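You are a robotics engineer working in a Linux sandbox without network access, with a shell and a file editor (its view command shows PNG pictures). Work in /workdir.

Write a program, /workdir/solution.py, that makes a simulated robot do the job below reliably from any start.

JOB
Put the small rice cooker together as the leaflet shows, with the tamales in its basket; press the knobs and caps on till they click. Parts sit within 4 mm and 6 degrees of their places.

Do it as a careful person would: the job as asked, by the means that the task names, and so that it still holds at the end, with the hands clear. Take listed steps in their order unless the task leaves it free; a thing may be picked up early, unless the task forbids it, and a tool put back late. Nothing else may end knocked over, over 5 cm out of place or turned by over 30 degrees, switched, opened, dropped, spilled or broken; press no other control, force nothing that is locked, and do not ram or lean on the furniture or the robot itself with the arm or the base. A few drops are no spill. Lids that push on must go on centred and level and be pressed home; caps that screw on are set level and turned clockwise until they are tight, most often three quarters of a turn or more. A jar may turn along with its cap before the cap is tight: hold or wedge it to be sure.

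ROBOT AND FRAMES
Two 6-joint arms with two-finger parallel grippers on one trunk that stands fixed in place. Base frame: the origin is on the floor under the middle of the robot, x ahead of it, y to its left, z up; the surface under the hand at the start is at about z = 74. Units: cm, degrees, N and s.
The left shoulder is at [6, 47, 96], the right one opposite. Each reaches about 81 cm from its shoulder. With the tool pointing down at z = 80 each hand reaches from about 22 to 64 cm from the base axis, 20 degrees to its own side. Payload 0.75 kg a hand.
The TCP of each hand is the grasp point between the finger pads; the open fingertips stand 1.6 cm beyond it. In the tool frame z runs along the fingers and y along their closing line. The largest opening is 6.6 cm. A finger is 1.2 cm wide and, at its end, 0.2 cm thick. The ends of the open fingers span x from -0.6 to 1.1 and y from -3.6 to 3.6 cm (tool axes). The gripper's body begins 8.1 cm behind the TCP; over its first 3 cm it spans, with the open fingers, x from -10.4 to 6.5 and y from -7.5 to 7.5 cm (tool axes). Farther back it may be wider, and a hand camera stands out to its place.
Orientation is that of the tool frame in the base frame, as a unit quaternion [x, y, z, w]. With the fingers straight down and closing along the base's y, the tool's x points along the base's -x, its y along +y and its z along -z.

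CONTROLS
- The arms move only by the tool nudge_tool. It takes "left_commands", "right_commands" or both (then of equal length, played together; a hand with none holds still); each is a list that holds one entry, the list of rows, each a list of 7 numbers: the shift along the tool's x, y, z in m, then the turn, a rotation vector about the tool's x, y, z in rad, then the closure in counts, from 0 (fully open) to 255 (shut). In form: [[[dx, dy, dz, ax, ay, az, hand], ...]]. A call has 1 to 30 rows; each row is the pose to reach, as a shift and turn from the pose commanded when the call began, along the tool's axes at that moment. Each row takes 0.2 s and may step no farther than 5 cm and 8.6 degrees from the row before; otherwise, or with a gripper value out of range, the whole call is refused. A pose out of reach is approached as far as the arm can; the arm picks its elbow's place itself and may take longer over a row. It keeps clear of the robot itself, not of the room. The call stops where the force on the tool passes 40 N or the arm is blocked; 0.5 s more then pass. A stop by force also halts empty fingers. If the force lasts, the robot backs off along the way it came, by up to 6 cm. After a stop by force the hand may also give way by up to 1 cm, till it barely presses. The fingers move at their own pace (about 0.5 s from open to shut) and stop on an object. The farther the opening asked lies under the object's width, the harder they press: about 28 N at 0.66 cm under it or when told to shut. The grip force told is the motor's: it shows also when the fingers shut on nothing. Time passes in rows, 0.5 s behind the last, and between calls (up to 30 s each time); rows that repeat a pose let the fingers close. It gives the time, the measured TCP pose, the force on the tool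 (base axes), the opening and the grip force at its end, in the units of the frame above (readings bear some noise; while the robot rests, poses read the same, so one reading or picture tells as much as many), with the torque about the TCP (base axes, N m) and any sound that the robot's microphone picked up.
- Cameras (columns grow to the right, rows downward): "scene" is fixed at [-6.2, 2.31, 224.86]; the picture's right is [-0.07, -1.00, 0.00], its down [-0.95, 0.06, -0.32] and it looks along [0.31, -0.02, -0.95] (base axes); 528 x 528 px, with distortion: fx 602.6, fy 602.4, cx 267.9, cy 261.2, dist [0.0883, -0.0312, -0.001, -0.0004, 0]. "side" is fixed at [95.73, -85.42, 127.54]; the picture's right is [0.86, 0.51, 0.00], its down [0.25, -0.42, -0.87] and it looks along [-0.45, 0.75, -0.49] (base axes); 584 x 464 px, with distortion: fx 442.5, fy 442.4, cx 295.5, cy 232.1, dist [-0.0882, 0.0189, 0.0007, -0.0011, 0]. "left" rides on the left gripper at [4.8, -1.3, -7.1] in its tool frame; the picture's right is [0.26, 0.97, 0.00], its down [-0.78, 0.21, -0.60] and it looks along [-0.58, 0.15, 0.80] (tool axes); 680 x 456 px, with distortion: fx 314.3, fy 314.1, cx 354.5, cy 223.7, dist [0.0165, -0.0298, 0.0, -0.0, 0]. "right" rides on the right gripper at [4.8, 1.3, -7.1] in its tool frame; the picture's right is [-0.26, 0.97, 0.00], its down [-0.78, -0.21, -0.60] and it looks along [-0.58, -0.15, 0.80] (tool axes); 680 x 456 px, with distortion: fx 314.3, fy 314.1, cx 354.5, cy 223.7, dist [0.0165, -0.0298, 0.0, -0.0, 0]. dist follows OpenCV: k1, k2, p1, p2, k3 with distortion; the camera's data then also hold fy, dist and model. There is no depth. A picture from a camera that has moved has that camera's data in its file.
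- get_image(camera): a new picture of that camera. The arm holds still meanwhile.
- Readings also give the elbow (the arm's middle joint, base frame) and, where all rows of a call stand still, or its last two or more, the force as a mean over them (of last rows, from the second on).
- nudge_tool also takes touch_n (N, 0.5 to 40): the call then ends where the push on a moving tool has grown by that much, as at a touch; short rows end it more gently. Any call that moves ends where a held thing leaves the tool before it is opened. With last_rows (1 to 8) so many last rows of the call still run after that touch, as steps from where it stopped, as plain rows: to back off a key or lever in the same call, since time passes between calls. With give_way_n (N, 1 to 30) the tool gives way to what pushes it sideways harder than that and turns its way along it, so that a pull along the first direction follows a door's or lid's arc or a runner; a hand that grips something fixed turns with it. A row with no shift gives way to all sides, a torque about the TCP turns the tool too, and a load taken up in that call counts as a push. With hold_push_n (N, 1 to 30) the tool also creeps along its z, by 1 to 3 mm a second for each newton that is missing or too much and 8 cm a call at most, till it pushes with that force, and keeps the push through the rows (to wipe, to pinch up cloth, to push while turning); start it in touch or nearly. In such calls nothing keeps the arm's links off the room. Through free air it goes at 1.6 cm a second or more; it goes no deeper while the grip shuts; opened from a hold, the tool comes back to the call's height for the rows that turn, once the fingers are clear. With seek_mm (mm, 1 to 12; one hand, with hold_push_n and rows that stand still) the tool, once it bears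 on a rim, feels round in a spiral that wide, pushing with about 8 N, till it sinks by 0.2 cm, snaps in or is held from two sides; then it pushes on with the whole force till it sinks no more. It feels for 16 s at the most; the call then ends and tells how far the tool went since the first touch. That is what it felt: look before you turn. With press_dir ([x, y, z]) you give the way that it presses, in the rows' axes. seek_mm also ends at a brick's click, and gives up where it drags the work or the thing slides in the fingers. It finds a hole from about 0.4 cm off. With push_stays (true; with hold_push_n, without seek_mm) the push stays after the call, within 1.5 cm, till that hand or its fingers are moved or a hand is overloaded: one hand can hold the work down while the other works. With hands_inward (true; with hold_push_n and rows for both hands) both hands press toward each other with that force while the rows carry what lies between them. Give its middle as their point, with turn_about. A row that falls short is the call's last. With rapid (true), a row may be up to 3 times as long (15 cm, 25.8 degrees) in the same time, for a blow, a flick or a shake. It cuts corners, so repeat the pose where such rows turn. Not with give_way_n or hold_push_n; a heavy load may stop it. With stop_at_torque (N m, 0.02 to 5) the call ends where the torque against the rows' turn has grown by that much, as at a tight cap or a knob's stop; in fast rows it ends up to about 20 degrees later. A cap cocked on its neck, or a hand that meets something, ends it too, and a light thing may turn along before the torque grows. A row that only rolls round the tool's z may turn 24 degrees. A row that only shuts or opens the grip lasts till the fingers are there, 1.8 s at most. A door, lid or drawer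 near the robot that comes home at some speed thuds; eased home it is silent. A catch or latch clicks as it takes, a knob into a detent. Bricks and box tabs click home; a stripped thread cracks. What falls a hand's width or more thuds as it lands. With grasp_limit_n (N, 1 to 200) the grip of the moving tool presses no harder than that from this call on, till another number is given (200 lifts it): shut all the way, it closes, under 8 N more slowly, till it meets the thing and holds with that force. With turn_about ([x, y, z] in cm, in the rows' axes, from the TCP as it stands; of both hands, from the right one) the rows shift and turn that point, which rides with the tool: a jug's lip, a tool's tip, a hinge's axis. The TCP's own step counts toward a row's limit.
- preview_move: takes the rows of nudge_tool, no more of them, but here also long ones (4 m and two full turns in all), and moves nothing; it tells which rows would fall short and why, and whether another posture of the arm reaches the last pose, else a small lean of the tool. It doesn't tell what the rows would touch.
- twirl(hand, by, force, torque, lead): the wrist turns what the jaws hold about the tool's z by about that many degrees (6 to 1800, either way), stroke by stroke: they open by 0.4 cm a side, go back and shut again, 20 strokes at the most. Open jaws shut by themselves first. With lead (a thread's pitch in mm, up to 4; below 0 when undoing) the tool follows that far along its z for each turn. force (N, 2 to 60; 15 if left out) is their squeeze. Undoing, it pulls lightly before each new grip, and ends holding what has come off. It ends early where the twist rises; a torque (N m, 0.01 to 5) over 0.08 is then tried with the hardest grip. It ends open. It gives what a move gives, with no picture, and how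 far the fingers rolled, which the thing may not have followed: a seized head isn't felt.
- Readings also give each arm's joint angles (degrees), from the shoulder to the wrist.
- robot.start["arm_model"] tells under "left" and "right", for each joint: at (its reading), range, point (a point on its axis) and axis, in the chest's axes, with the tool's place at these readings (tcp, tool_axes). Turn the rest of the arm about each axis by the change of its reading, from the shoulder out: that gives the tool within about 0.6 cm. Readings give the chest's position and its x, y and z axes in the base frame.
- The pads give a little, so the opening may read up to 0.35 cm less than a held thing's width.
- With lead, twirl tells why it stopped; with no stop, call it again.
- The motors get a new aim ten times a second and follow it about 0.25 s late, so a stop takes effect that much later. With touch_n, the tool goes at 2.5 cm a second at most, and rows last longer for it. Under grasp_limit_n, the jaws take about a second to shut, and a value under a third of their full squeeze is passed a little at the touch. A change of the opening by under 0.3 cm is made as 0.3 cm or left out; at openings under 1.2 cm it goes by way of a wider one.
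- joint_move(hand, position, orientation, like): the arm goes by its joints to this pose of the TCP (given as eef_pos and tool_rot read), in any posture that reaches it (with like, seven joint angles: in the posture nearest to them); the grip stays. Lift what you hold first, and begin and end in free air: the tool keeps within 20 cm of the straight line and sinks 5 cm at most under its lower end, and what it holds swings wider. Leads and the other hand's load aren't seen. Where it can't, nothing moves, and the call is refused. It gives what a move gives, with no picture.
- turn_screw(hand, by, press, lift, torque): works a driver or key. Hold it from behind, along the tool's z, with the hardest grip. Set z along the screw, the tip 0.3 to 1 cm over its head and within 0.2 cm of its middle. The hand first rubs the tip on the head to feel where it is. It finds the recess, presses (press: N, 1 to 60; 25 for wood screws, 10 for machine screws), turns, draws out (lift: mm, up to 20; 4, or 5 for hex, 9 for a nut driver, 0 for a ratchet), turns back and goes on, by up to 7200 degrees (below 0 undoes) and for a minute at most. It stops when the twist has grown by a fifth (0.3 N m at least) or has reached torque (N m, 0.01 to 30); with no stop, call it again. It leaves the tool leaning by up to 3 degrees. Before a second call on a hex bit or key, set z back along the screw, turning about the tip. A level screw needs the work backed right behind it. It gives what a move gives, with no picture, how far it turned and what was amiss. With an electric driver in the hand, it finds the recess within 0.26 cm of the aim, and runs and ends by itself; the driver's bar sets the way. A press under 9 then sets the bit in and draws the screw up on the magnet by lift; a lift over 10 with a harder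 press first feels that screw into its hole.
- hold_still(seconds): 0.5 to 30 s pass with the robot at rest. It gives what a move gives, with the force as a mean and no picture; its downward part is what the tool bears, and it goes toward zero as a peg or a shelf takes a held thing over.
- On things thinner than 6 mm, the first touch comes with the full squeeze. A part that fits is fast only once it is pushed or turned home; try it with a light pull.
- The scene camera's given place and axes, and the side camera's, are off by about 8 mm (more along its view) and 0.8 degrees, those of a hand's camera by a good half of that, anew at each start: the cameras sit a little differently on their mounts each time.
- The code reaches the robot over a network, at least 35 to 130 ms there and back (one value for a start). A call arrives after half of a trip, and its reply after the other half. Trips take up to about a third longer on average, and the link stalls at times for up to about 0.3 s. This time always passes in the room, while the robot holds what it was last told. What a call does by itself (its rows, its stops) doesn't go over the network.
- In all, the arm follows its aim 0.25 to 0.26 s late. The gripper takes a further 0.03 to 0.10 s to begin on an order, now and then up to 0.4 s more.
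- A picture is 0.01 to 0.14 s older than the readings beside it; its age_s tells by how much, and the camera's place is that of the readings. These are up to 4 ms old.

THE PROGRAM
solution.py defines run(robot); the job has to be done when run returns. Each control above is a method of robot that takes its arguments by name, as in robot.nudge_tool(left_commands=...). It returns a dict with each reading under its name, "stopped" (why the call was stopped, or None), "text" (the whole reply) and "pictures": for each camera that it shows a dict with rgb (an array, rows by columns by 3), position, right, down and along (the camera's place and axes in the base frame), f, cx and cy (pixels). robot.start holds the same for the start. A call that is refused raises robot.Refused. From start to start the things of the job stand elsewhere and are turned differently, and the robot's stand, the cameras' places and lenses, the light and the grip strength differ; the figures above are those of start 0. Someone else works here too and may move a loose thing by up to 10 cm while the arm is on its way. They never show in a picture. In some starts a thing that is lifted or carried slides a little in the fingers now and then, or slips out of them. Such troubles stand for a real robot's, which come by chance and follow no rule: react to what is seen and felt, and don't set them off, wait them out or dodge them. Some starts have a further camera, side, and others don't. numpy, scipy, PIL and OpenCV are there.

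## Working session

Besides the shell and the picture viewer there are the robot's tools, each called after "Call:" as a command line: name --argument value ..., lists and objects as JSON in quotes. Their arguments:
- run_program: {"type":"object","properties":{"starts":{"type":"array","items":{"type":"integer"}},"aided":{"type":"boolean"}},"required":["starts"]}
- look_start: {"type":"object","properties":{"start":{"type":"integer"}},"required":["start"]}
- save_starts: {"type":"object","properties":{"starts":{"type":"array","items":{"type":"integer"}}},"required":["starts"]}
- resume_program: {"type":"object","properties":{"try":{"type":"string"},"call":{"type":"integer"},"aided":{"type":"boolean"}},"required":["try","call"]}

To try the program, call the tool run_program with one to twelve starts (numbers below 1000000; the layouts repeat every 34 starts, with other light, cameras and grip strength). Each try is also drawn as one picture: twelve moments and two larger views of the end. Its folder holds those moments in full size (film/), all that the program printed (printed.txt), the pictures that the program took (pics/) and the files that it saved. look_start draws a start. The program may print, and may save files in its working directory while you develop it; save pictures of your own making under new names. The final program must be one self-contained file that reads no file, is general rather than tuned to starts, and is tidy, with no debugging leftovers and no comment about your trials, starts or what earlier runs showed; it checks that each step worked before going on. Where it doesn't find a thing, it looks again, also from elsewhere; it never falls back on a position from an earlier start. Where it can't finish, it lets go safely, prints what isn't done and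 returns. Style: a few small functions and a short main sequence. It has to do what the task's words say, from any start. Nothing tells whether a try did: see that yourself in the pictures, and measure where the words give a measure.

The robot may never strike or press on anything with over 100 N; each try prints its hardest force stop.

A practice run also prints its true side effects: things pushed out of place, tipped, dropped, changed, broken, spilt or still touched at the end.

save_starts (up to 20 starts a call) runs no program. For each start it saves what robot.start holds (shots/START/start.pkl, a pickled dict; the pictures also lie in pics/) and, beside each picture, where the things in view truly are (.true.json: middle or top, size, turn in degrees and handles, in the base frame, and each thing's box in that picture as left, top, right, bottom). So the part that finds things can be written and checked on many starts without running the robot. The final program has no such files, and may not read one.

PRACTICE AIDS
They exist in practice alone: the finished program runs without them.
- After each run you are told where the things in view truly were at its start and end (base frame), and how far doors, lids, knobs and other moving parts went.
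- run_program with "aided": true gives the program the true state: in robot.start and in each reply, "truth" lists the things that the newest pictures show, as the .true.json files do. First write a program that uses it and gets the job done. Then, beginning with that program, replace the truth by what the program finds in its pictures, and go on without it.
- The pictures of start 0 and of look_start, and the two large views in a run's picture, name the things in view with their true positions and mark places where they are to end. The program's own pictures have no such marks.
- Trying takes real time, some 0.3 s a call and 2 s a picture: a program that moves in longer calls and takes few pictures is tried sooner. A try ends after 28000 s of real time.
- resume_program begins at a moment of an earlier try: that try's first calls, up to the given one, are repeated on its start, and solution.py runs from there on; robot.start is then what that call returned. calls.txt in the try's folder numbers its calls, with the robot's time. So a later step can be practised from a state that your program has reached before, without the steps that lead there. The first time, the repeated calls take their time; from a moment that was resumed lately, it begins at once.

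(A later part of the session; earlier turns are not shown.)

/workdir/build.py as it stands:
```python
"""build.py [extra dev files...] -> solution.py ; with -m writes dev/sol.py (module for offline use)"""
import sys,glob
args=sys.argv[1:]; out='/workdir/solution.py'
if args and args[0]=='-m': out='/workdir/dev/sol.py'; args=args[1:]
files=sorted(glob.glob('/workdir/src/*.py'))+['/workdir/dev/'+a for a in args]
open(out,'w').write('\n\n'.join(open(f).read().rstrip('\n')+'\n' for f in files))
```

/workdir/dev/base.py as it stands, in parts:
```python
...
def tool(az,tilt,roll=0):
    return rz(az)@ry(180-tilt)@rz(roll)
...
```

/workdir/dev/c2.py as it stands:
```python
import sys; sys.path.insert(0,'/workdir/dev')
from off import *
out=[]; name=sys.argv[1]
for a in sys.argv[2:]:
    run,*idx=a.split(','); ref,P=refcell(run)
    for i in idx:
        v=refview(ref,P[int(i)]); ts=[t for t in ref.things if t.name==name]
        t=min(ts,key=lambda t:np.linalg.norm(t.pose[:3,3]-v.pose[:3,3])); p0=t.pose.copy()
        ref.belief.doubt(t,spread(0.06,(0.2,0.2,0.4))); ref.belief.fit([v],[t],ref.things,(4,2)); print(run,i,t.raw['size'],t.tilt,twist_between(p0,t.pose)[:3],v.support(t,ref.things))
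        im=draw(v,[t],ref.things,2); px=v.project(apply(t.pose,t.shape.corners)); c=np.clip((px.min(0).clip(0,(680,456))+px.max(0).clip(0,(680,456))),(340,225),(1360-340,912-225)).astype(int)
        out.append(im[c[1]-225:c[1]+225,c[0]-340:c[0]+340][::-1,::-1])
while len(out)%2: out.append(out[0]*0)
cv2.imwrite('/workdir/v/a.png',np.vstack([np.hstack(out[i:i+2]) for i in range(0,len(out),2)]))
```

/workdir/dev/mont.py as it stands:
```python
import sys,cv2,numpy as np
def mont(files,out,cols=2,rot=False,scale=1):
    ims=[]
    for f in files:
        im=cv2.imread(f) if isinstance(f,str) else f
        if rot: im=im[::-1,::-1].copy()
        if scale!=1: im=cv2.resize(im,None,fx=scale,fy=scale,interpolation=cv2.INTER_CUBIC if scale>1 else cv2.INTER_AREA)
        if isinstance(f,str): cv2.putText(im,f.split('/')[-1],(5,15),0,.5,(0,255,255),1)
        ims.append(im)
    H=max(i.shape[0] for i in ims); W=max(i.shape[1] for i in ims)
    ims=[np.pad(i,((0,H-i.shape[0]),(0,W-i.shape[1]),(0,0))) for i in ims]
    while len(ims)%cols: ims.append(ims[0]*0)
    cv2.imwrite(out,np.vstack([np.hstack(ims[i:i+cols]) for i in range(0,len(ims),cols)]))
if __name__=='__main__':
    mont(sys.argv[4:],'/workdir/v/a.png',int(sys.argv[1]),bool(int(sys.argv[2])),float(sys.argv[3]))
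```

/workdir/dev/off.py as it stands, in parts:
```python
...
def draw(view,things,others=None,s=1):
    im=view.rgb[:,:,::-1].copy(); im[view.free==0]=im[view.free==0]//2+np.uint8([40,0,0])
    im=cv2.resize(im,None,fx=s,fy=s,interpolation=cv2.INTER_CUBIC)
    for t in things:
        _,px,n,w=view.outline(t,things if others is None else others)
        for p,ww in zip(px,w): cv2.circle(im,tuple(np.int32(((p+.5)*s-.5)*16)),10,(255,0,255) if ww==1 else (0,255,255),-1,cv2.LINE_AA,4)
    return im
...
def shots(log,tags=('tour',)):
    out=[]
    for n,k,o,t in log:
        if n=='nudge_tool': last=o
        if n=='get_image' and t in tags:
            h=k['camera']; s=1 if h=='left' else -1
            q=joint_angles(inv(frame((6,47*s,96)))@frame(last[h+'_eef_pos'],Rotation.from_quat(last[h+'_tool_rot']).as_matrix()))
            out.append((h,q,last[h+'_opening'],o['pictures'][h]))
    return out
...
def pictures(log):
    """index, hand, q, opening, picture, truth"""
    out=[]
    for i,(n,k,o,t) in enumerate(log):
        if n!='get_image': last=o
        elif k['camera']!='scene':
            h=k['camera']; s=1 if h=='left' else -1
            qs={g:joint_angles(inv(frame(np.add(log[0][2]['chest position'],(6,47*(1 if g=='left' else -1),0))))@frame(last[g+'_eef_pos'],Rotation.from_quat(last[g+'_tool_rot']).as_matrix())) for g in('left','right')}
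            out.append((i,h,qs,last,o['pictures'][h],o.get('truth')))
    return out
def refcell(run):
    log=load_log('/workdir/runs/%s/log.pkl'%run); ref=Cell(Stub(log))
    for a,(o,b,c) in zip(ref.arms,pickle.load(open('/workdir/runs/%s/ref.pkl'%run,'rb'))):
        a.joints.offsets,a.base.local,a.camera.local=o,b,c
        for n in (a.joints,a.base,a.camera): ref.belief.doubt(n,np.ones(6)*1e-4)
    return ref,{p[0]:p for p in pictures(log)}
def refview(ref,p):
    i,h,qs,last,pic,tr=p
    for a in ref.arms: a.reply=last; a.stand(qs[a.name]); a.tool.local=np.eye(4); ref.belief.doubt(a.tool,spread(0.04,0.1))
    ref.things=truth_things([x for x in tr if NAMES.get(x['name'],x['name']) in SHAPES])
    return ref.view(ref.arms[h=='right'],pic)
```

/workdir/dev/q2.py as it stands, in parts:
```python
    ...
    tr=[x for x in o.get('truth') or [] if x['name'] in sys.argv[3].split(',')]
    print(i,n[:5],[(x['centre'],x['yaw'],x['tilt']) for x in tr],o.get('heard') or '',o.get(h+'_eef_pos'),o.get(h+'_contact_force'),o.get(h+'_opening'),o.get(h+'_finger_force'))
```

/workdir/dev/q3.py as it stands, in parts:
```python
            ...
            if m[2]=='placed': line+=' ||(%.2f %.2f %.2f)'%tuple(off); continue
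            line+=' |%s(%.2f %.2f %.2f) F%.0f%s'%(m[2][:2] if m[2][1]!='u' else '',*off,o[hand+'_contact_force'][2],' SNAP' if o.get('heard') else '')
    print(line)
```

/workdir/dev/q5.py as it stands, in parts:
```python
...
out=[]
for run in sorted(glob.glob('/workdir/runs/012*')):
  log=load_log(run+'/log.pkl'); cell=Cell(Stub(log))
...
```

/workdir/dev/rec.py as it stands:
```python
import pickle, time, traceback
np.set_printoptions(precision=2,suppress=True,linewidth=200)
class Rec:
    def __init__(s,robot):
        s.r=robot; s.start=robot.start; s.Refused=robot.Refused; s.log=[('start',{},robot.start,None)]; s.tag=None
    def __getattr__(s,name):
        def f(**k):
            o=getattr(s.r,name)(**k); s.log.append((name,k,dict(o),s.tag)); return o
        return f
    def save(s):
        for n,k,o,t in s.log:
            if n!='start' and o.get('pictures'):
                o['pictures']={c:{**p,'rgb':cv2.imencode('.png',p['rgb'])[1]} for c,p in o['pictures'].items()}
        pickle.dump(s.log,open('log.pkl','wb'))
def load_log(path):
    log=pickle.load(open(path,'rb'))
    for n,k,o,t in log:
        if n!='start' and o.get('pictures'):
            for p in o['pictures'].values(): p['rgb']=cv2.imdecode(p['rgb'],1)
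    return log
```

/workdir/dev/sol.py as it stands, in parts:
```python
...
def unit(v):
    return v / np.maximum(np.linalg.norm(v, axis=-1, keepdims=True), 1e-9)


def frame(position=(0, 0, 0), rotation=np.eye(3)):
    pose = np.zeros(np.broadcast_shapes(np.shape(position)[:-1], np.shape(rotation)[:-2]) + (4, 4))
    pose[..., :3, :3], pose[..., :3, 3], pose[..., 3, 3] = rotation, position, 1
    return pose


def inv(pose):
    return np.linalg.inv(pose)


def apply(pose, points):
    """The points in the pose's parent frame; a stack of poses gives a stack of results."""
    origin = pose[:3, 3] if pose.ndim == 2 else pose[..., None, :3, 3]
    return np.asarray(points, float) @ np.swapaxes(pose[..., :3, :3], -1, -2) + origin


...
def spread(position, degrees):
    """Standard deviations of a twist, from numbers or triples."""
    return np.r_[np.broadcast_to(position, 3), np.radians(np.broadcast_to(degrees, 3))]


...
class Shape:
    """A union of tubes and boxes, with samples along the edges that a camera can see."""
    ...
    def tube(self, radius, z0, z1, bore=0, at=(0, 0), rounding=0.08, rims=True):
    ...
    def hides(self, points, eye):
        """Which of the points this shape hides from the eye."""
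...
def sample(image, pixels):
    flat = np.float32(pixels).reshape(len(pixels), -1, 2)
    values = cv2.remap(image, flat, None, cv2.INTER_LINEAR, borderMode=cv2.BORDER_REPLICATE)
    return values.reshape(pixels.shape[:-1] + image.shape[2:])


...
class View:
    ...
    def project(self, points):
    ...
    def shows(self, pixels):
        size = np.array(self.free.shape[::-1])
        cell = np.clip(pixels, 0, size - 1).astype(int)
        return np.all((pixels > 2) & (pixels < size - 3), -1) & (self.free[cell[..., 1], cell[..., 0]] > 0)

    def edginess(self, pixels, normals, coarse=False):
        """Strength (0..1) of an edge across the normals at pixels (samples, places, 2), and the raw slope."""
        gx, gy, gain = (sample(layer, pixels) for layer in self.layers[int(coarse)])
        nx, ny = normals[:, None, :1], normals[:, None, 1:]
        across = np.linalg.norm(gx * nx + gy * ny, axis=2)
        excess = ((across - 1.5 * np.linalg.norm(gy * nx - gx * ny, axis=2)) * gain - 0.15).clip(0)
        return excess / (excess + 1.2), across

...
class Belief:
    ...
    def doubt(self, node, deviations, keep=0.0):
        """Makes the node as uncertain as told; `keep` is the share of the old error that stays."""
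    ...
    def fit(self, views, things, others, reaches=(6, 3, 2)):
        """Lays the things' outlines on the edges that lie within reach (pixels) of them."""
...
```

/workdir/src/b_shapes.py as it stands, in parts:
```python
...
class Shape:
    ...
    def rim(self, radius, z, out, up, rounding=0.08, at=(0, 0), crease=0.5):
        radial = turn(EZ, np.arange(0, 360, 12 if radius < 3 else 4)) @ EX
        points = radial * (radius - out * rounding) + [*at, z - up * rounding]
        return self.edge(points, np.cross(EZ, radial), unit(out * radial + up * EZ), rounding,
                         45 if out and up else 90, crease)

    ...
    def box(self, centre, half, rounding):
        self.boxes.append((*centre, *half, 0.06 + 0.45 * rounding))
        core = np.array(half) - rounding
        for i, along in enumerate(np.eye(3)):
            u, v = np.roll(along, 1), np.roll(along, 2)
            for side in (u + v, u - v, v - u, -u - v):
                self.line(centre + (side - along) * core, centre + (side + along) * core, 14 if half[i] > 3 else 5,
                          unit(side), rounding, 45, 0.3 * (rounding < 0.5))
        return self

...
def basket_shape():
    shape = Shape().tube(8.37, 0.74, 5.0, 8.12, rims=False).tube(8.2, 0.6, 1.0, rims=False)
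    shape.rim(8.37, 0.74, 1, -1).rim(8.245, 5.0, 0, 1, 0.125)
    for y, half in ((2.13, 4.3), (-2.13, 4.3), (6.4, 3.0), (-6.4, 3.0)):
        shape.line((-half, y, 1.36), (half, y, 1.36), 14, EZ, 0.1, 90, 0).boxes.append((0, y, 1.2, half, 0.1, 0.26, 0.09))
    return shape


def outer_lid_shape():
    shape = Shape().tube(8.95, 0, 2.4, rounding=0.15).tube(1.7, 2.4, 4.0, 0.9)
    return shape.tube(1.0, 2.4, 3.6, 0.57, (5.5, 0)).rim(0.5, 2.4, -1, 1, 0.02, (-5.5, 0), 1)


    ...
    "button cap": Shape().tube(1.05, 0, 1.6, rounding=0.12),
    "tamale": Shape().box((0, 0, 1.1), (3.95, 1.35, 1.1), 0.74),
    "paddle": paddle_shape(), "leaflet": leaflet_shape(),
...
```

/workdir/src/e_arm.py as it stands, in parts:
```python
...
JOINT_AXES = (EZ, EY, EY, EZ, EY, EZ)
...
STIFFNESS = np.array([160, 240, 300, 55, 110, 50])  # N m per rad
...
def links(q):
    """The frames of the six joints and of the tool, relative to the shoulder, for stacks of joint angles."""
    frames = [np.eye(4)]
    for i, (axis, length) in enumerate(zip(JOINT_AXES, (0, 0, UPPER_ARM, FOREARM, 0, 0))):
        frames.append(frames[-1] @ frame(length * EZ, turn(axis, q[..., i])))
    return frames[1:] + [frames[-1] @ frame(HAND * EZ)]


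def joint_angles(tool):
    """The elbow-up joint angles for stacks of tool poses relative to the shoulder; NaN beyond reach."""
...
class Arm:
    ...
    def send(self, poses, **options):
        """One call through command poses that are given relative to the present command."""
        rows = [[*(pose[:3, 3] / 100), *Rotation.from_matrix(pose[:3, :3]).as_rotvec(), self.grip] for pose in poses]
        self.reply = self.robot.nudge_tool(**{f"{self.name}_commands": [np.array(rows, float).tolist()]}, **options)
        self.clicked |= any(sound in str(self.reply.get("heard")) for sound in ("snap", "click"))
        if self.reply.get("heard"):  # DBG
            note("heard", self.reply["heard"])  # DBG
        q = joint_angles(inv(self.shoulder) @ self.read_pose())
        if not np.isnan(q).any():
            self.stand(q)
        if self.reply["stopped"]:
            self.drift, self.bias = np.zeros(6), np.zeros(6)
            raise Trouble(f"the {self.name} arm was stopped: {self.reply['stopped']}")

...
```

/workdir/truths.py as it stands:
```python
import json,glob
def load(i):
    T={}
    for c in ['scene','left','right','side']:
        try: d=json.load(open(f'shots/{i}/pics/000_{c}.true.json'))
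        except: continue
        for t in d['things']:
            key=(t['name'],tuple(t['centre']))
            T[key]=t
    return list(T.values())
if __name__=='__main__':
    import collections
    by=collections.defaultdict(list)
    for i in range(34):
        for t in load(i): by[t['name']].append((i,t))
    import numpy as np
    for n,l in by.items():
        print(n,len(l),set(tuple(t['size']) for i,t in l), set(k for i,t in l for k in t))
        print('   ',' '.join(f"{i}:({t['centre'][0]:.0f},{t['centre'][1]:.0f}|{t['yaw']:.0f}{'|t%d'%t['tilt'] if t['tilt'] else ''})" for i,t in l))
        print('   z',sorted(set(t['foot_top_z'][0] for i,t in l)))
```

View /workdir/v/a.png

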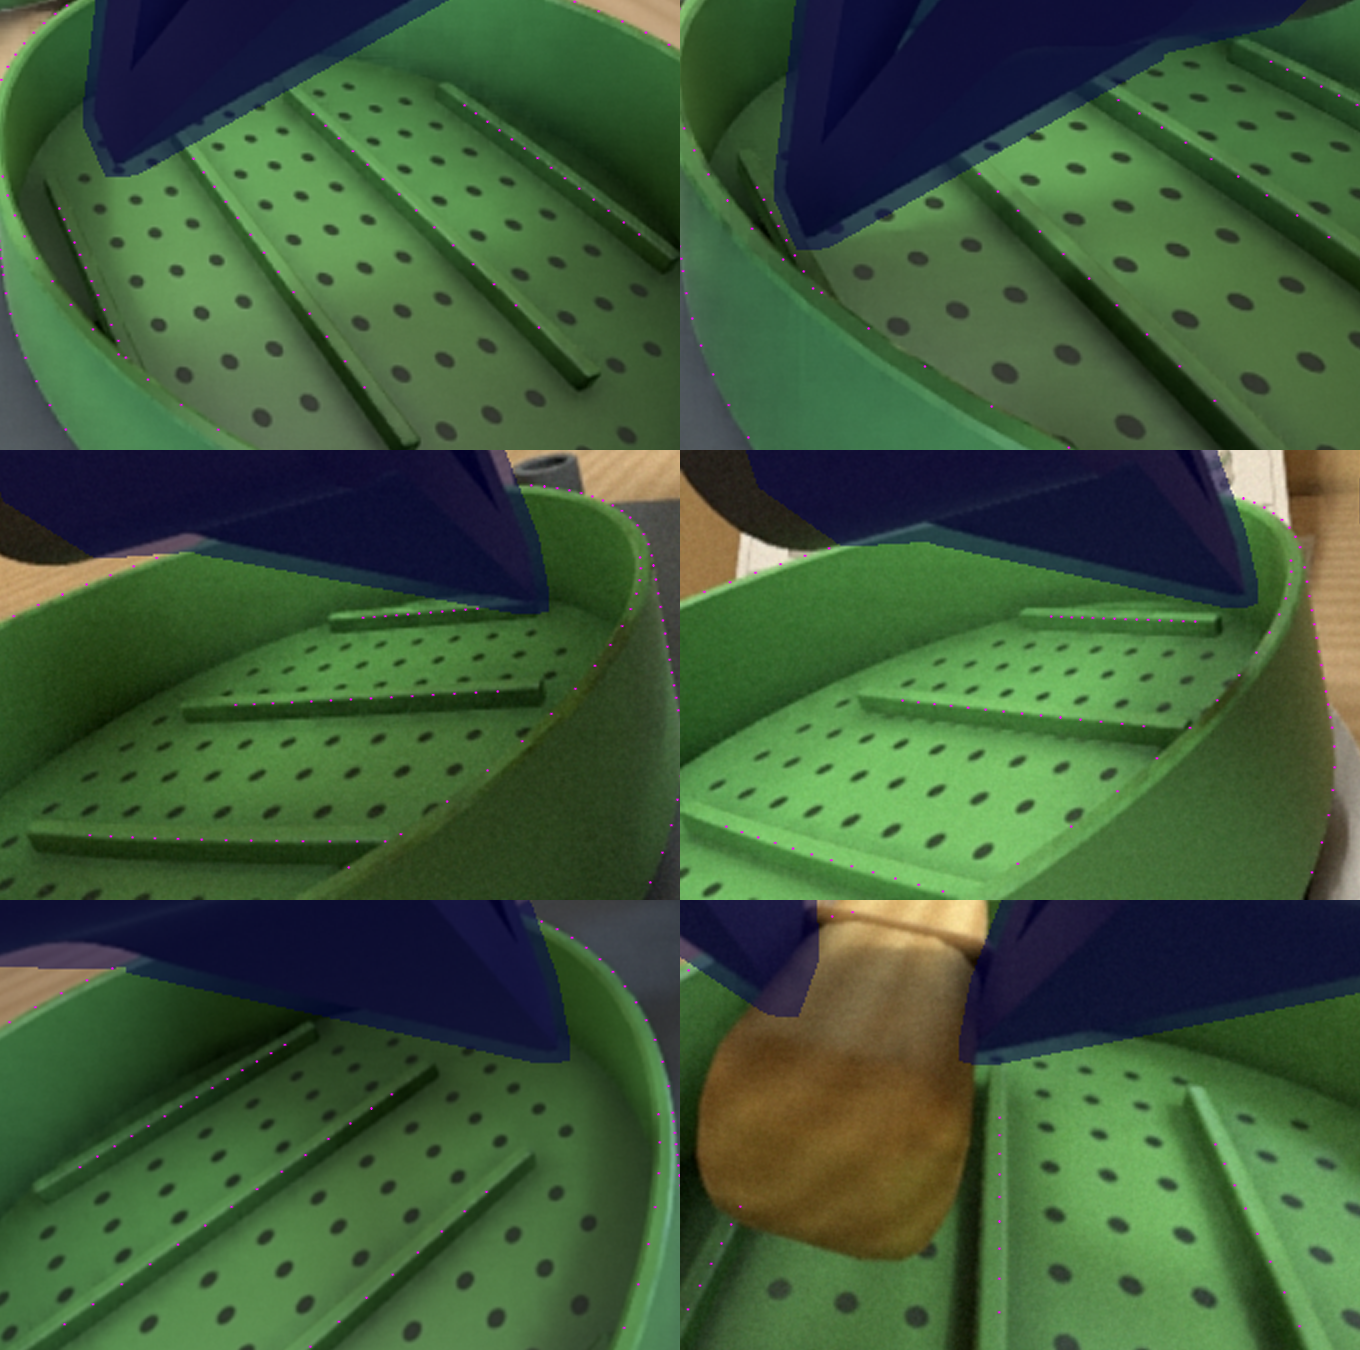

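```bash
cd /workdir; cat > dev/c3.py <<'E'
import sys; sys.path.insert(0,'/workdir/dev')
from off import *
V=[]
for run,idx in [('012_start9',(114,116,178,201)),('012_start18',(112,119,141)),('012_start1',(114,116,134)),('012_start8',(111,131))]:
    ref,P=refcell(run)
    for i in idx:
        if i not in P: continue
        v=refview(ref,P[i]); t=[t for t in ref.things if t.name=='basket']
        if not t: continue
        t=t[0]; ref.belief.doubt(t,spread(0.06,(0.2,0.2,0.4))); ref.belief.fit([v],[t],ref.things,(4,2)); V.append((v,t.pose.copy()))
print(len(V))
# cross-section accumulation of edge strength (y,z), ribs folded onto each other
ys=np.arange(-0.6,0.61,0.02); zs=np.arange(0.6,1.9,0.02); acc=np.zeros((len(zs),len(ys))); cnt=0*acc
ims=[]
for y0 in (2.13,6.4):
  acc=acc*0; cnt=cnt*0
  for v,pose in V:
    for sgn in (1,-1):
        xs=np.linspace(-2.5,2.5,11)
        Y,Z,X=np.meshgrid(ys,zs,xs); pts=np.stack([X,sgn*(y0+Y),Z],-1).reshape(-1,3)
        W=apply(pose,pts); px=v.project(W); tn=unit(v.project(W+0.02*pose[:3,0])-px)[:,::-1]*[1,-1]
        vis=v.shows(px)&~Shape().tube(8.37,0.74,5.0,8.12,rims=False).hides(pts,apply(inv(pose),v.pose[:3,3])) 
        e=np.concatenate([v.edginess(px[k:k+20000,None],tn[k:k+20000])[0][:,0] for k in range(0,len(px),20000)])
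        acc+=(e*vis).reshape(len(zs),len(ys),-1).sum(2); cnt+=vis.reshape(len(zs),len(ys),-1).sum(2)
  m=acc/(cnt+1); ims.append(cv2.resize(np.uint8(255*m/m.max())[::-1],None,fx=8,fy=8,interpolation=0))
  mx=(m==cv2.dilate(m,np.ones((7,7))))&(m>0.6*m.max()); print(y0,[(round(y0+ys[j],2),round(zs[i],2),round(m[i,j],2)) for i,j in zip(*np.nonzero(mx))])
# top view
top=[]
for v,pose in V[:6]:
    g=np.dstack([*np.meshgrid(np.arange(-8,8,0.05),np.arange(-8,8,0.05)),np.full((320,320),1.05)]); top.append(sample(v.rgb,v.project(apply(pose,g)))[:,:,::-1])
a=cv2.cvtColor(np.hstack(ims),cv2.COLOR_GRAY2BGR); b=np.vstack([np.hstack(top[:3]),np.hstack(top[3:6])])
cv2.imwrite('/workdir/v/a.png',np.vstack([a[:,:960],b]))
E
OMP_NUM_THREADS=1 python dev/c3.py; python -c "
from truths import load
import collections
print(collections.Counter(tuple(t['size']) for i in range(34) for t in load(i) if t['name']=='tamale'))"
```

```text
12
2.13 [(np.float64(2.01), np.float64(0.78), np.float64(0.55)), (np.float64(2.27), np.float64(0.84), np.float64(0.68)), (np.float64(2.15), np.float64(0.96), np.float64(0.71)), (np.float64(1.79), np.float64(1.0), np.float64(0.6)), (np.float64(1.91), np.float64(1.18), np.float64(0.77)), (np.float64(2.37), np.float64(1.26), np.float64(0.76)), (np.float64(1.71), np.float64(1.34), np.float64(0.57)), (np.float64(2.15), np.float64(1.46), np.float64(0.87)), (np.float64(1.93), np.float64(1.66), np.float64(0.71)), (np.float64(2.29), np.float64(1.68), np.float64(0.62))]
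6.4 [(np.float64(6.66), np.float64(0.8), np.float64(0.76)), (np.float64(6.42), np.float64(0.96), np.float64(0.78)), (np.float64(6.28), np.float64(1.06), np.float64(0.78)), (np.float64(6.04), np.float64(1.22), np.float64(0.71)), (np.float64(6.74), np.float64(1.24), np.float64(0.77)), (np.float64(6.66), np.float64(1.3), np.float64(0.77)), (np.float64(6.5), np.float64(1.4), np.float64(0.8)), (np.float64(6.9), np.float64(1.46), np.float64(0.79)), (np.float64(6.38), np.float64(1.48), np.float64(0.82)), (np.float64(6.14), np.float64(1.64), np.float64(0.75)), (np.float64(6.58), np.float64(1.66), np.float64(0.78)), (np.float64(6.06), np.float64(1.7), np.float64(0.76)), (np.float64(6.46), np.float64(1.74), np.float64(0.8)), (np.float64(6.24), np.float64(1.88), np.float64(0.71))]
Counter({(8.0, 2.8, 2.3): 102})
```

View /workdir/v/a.png

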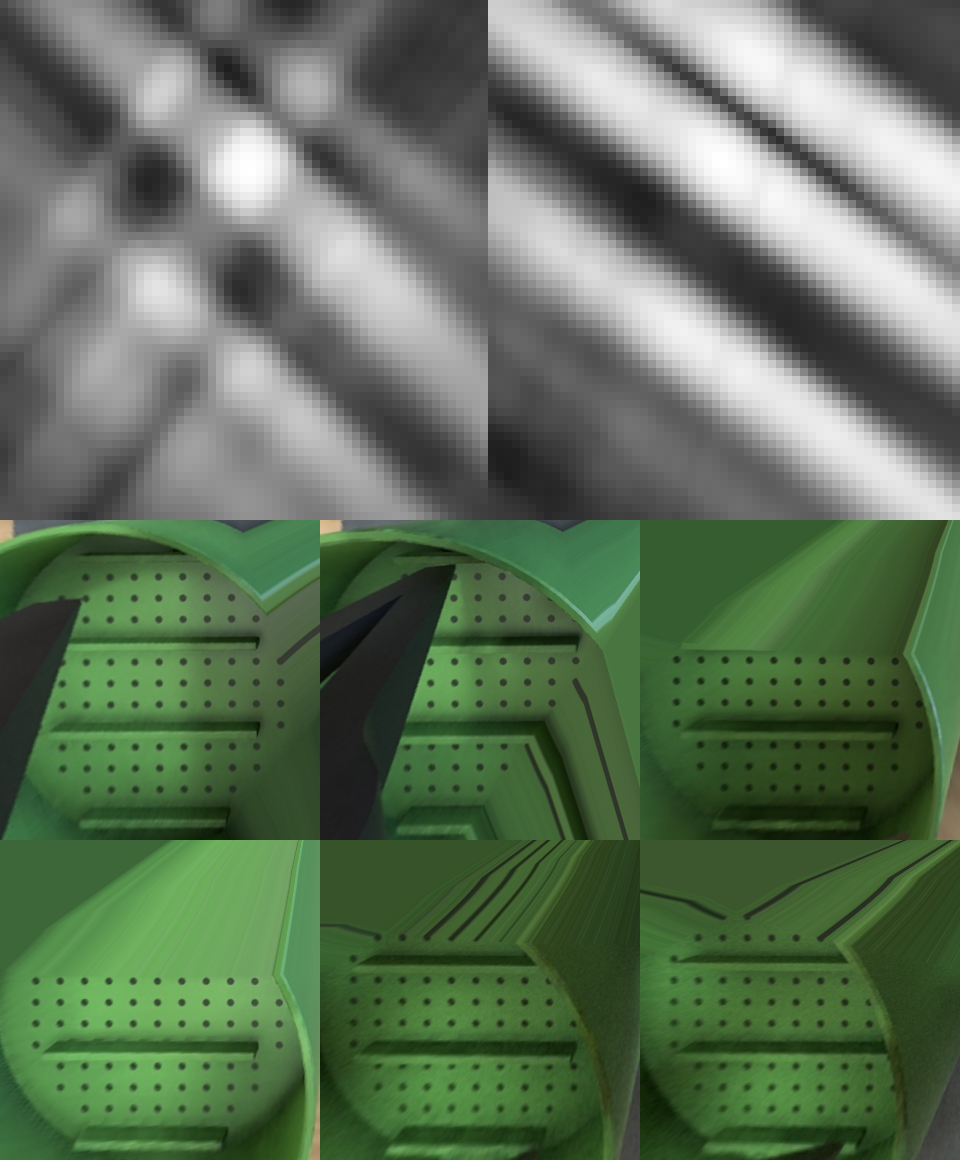

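```bash
cd /workdir; python - <<'E'
s=open('src/b_shapes.py').read()
old=s[s.index("    shape = Shape().tube(8.37, 0.74, 5.0, 8.12"):s.index("def outer_lid_shape")]
new='''    shape = Shape().tube(8.37, 0.74, 5.0, 8.12, rims=False).tube(8.2, 0.6, 1.2, rims=False)
    for y, half in ((2.12, 4.95), (-2.12, 4.95), (6.36, 3.5), (-6.36, 3.5)):
        shape.box((0, y, 1.435), (half, 0.18, 0.235), 0.02)
    return shape.rim(8.37, 0.74, 1, -1).rim(8.245, 5.0, 0, 1, 0.125)


'''
s=s.replace(old,new).replace("(side + along) * core, 14 if half[i] > 3 else 5,","(side + along) * core, min(int(4 * half[i]) + 1, 14),")
open('src/b_shapes.py','w').write(s)
E
python build.py -m rec.py dbg.py; sed -i 's/cv2.circle(im,tuple(np.int32(((p+.5)\*s-.5)\*16)),10,/cv2.circle(im,tuple(np.int32(((p+.5)*s-.5)*16)),10*s+4,/' dev/off.py; OMP_NUM_THREADS=1 python dev/c2.py tamale 012_start1,139,142,161,186 012_start18,149,217 | cut -c1-100
```

```text
012_start1 139 [8.0, 2.8, 2.3] 0 [-0.    0.02  0.01] (np.float64(0.6170630822561336), np.float64(50.
012_start1 142 [8.0, 2.8, 2.3] 0 [-0.01  0.01  0.03] (np.float64(0.462516555401748), np.float64(45.0
012_start1 161 [8.0, 2.8, 2.3] 0 [0.01 0.01 0.03] (np.float64(0.6958412775584679), np.float64(50.0))
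012_start1 186 [8.0, 2.8, 2.3] 0 [0.01 0.01 0.07] (np.float64(0.7389844459229298), np.float64(50.0))
012_start18 149 [8.0, 2.8, 2.3] 0 [0.   0.05 0.01] (np.float64(0.5957785389240576), np.float64(50.0)
012_start18 217 [8.0, 2.8, 2.3] 0 [0.01 0.03 0.05] (np.float64(0.8064931970632726), np.float64(50.0)
```

View /workdir/v/a.png

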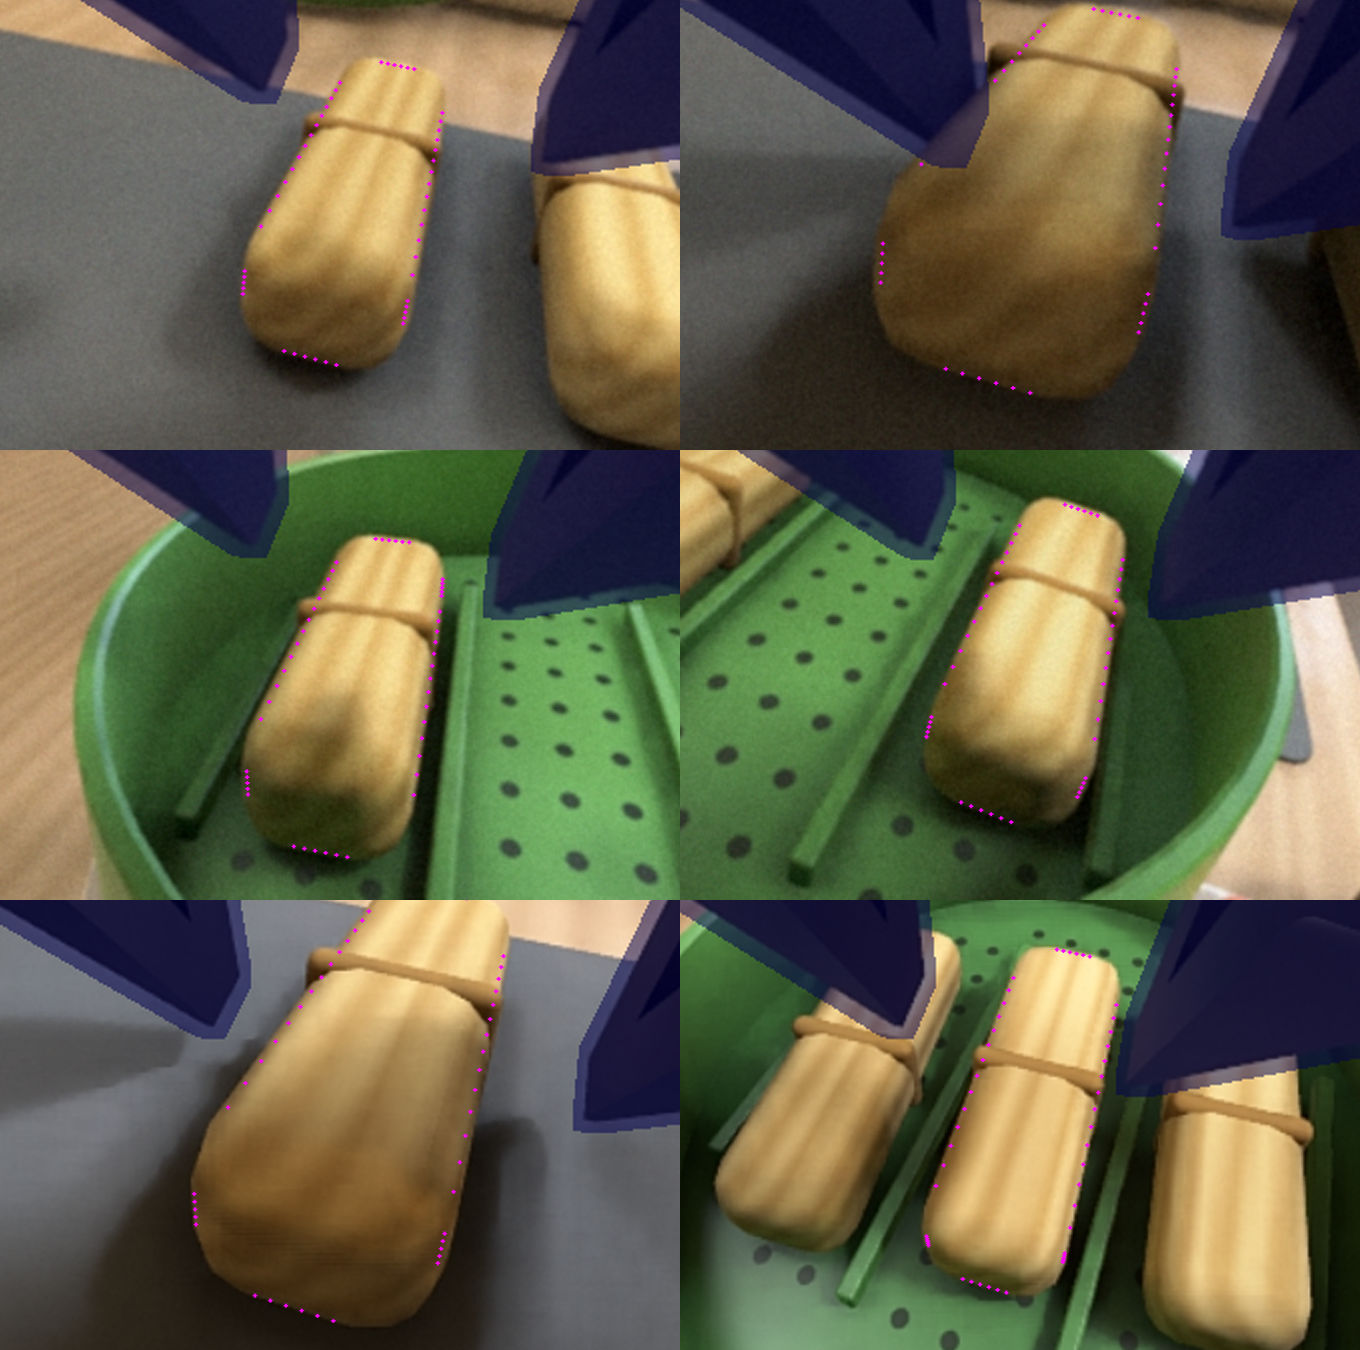

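```bash
cd /workdir; sed -i 's/Shape().box((0, 0, 1.1), (3.95, 1.35, 1.1), 0.74)/Shape().box((0, 0, 1.14), (4.0, 1.39, 1.14), 0.74)/' src/b_shapes.py; python build.py -m rec.py dbg.py; cat > dev/k5.py <<'E'
import sys; sys.path.insert(0,'/workdir/dev')
from off import *
rows=[]
for run in sorted(glob.glob('/workdir/runs/012*')):
    log=pickle.load(open(run+'/log.pkl','rb'))
    for h,s in(('left',1),('right',-1)):
        sh=frame(np.add(log[0][2]['chest position'],(6,47*s,0)))
        pose=lambda o: frame(o[h+'_eef_pos'],Rotation.from_quat(o[h+'_tool_rot']).as_matrix())
        cmd=pose(log[0][2]); qprev=joint_angles(inv(sh)@cmd); seg=0
        for i,(n,k,o,t) in enumerate(log):
            if n!='nudge_tool' or h+'_commands' not in k: continue
            R=np.array(k[h+'_commands'][0]); r=R[-1]; c0=cmd
            cmd=cmd@frame(100*r[:3],Rotation.from_rotvec(r[3:6]).as_matrix())
            q=joint_angles(inv(sh)@pose(o))
            if o['stopped']: cmd=pose(o); seg+=1; qprev=q; continue
            qc=joint_angles(inv(sh)@cmd); qc0=joint_angles(inv(sh)@c0)
            *J,tool=links(q); F=np.array(o[h+'_contact_force']); M=np.array(o[h+'_torque'])
            tau=np.array([(j[:3,:3]@a)@(M+np.cross(tool[:3,3]-j[:3,3],F)/100) for j,a in zip(J,JOINT_AXES)])
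            rows.append(np.r_[int(run.split('start')[1]),s,seg,i,q,qc-q,tau,q-qprev,qc-qc0,F,o[h+'_finger_force']]); qprev=q
D=np.array(rows); np.save('/tmp/k5.npy',D); print(D.shape)
import matplotlib; matplotlib.use('Agg'); import matplotlib.pyplot as plt
f,ax=plt.subplots(3,6,figsize=(18,10)); m=(D[:,2]==0)
for j in range(6):
    ax[0,j].scatter(D[m,16+j],D[m,10+j],s=4,c=D[m,0]*2+D[m,1],cmap='tab20'); ax[0,j].set_title('cmd-q vs tau %d'%j)
    ax[1,j].scatter(np.clip(D[m,22+j],-1,1),D[m,16+j],s=4,c=D[m,0]*2+D[m,1],cmap='tab20'); ax[1,j].set_title('tau vs dq')
    ax[2,j].scatter(D[m,3],D[m,10+j]+np.degrees(D[m,16+j]/STIFFNESS[j]),s=4,c=D[m,0]*2+D[m,1],cmap='tab20'); ax[2,j].set_title('resid vs call')
plt.tight_layout(); plt.savefig('/workdir/v/a.png',dpi=85)
E
OMP_NUM_THREADS=1 python dev/k5.py
```

```text
(1509, 38)Traceback (most recent call last):
  File "/workdir/dev/k5.py", line 21, in <module>
    import matplotlib; matplotlib.use('Agg'); import matplotlib.pyplot as plt
    ^^^^^^^^^^^^^^^^^
ModuleNotFoundError: No module named 'matplotlib'
```

```bash
cd /workdir; ls; wc -l src/*.py dev/*.py
```

```text
build.py
dev
pics
runs
shots
solution.py
src
start0
truths.py
v
    79 src/a_geometry.py
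   173 src/b_shapes.py
   136 src/c_vision.py
   121 src/d_belief.py
   196 src/e_arm.py
   163 src/f_find.py
   134 src/g_plan.py
   231 src/h_cell.py
   247 src/i_job.py
    12 dev/an1.py
    27 dev/an2.py
    29 dev/an3.py
    17 dev/an4.py
    34 dev/an5.py
    31 dev/an6.py
    13 dev/an7.py
    88 dev/ba.py
    11 dev/ba2.py
    58 dev/base.py
    40 dev/c1.py
    13 dev/c2.py
    32 dev/c3.py
   303 dev/core.py
    50 dev/dbg.py
    61 dev/dims.py
    35 dev/ex1.py
    17 dev/ex2.py
    21 dev/ex3.py
    58 dev/fing.py
    10 dev/grid.py
    27 dev/k1.py
    21 dev/k2.py
    10 dev/k3.py
    15 dev/k4.py
    27 dev/k5.py
    16 dev/m1.py
    21 dev/m2.py
    15 dev/mont.py
    64 dev/off.py
    24 dev/p1.py
    17 dev/p2.py
    44 dev/p3.py
    16 dev/p4.py
     7 dev/q1.py
     6 dev/q2.py
    14 dev/q3.py
     5 dev/q4.py
    17 dev/q5.py
    20 dev/rec.py
  1570 dev/sol.py
    19 dev/t1.py
    27 dev/t2.py
    17 dev/t3.py
    50 dev/t4.py
    10 dev/t5.py
  4519 total
```

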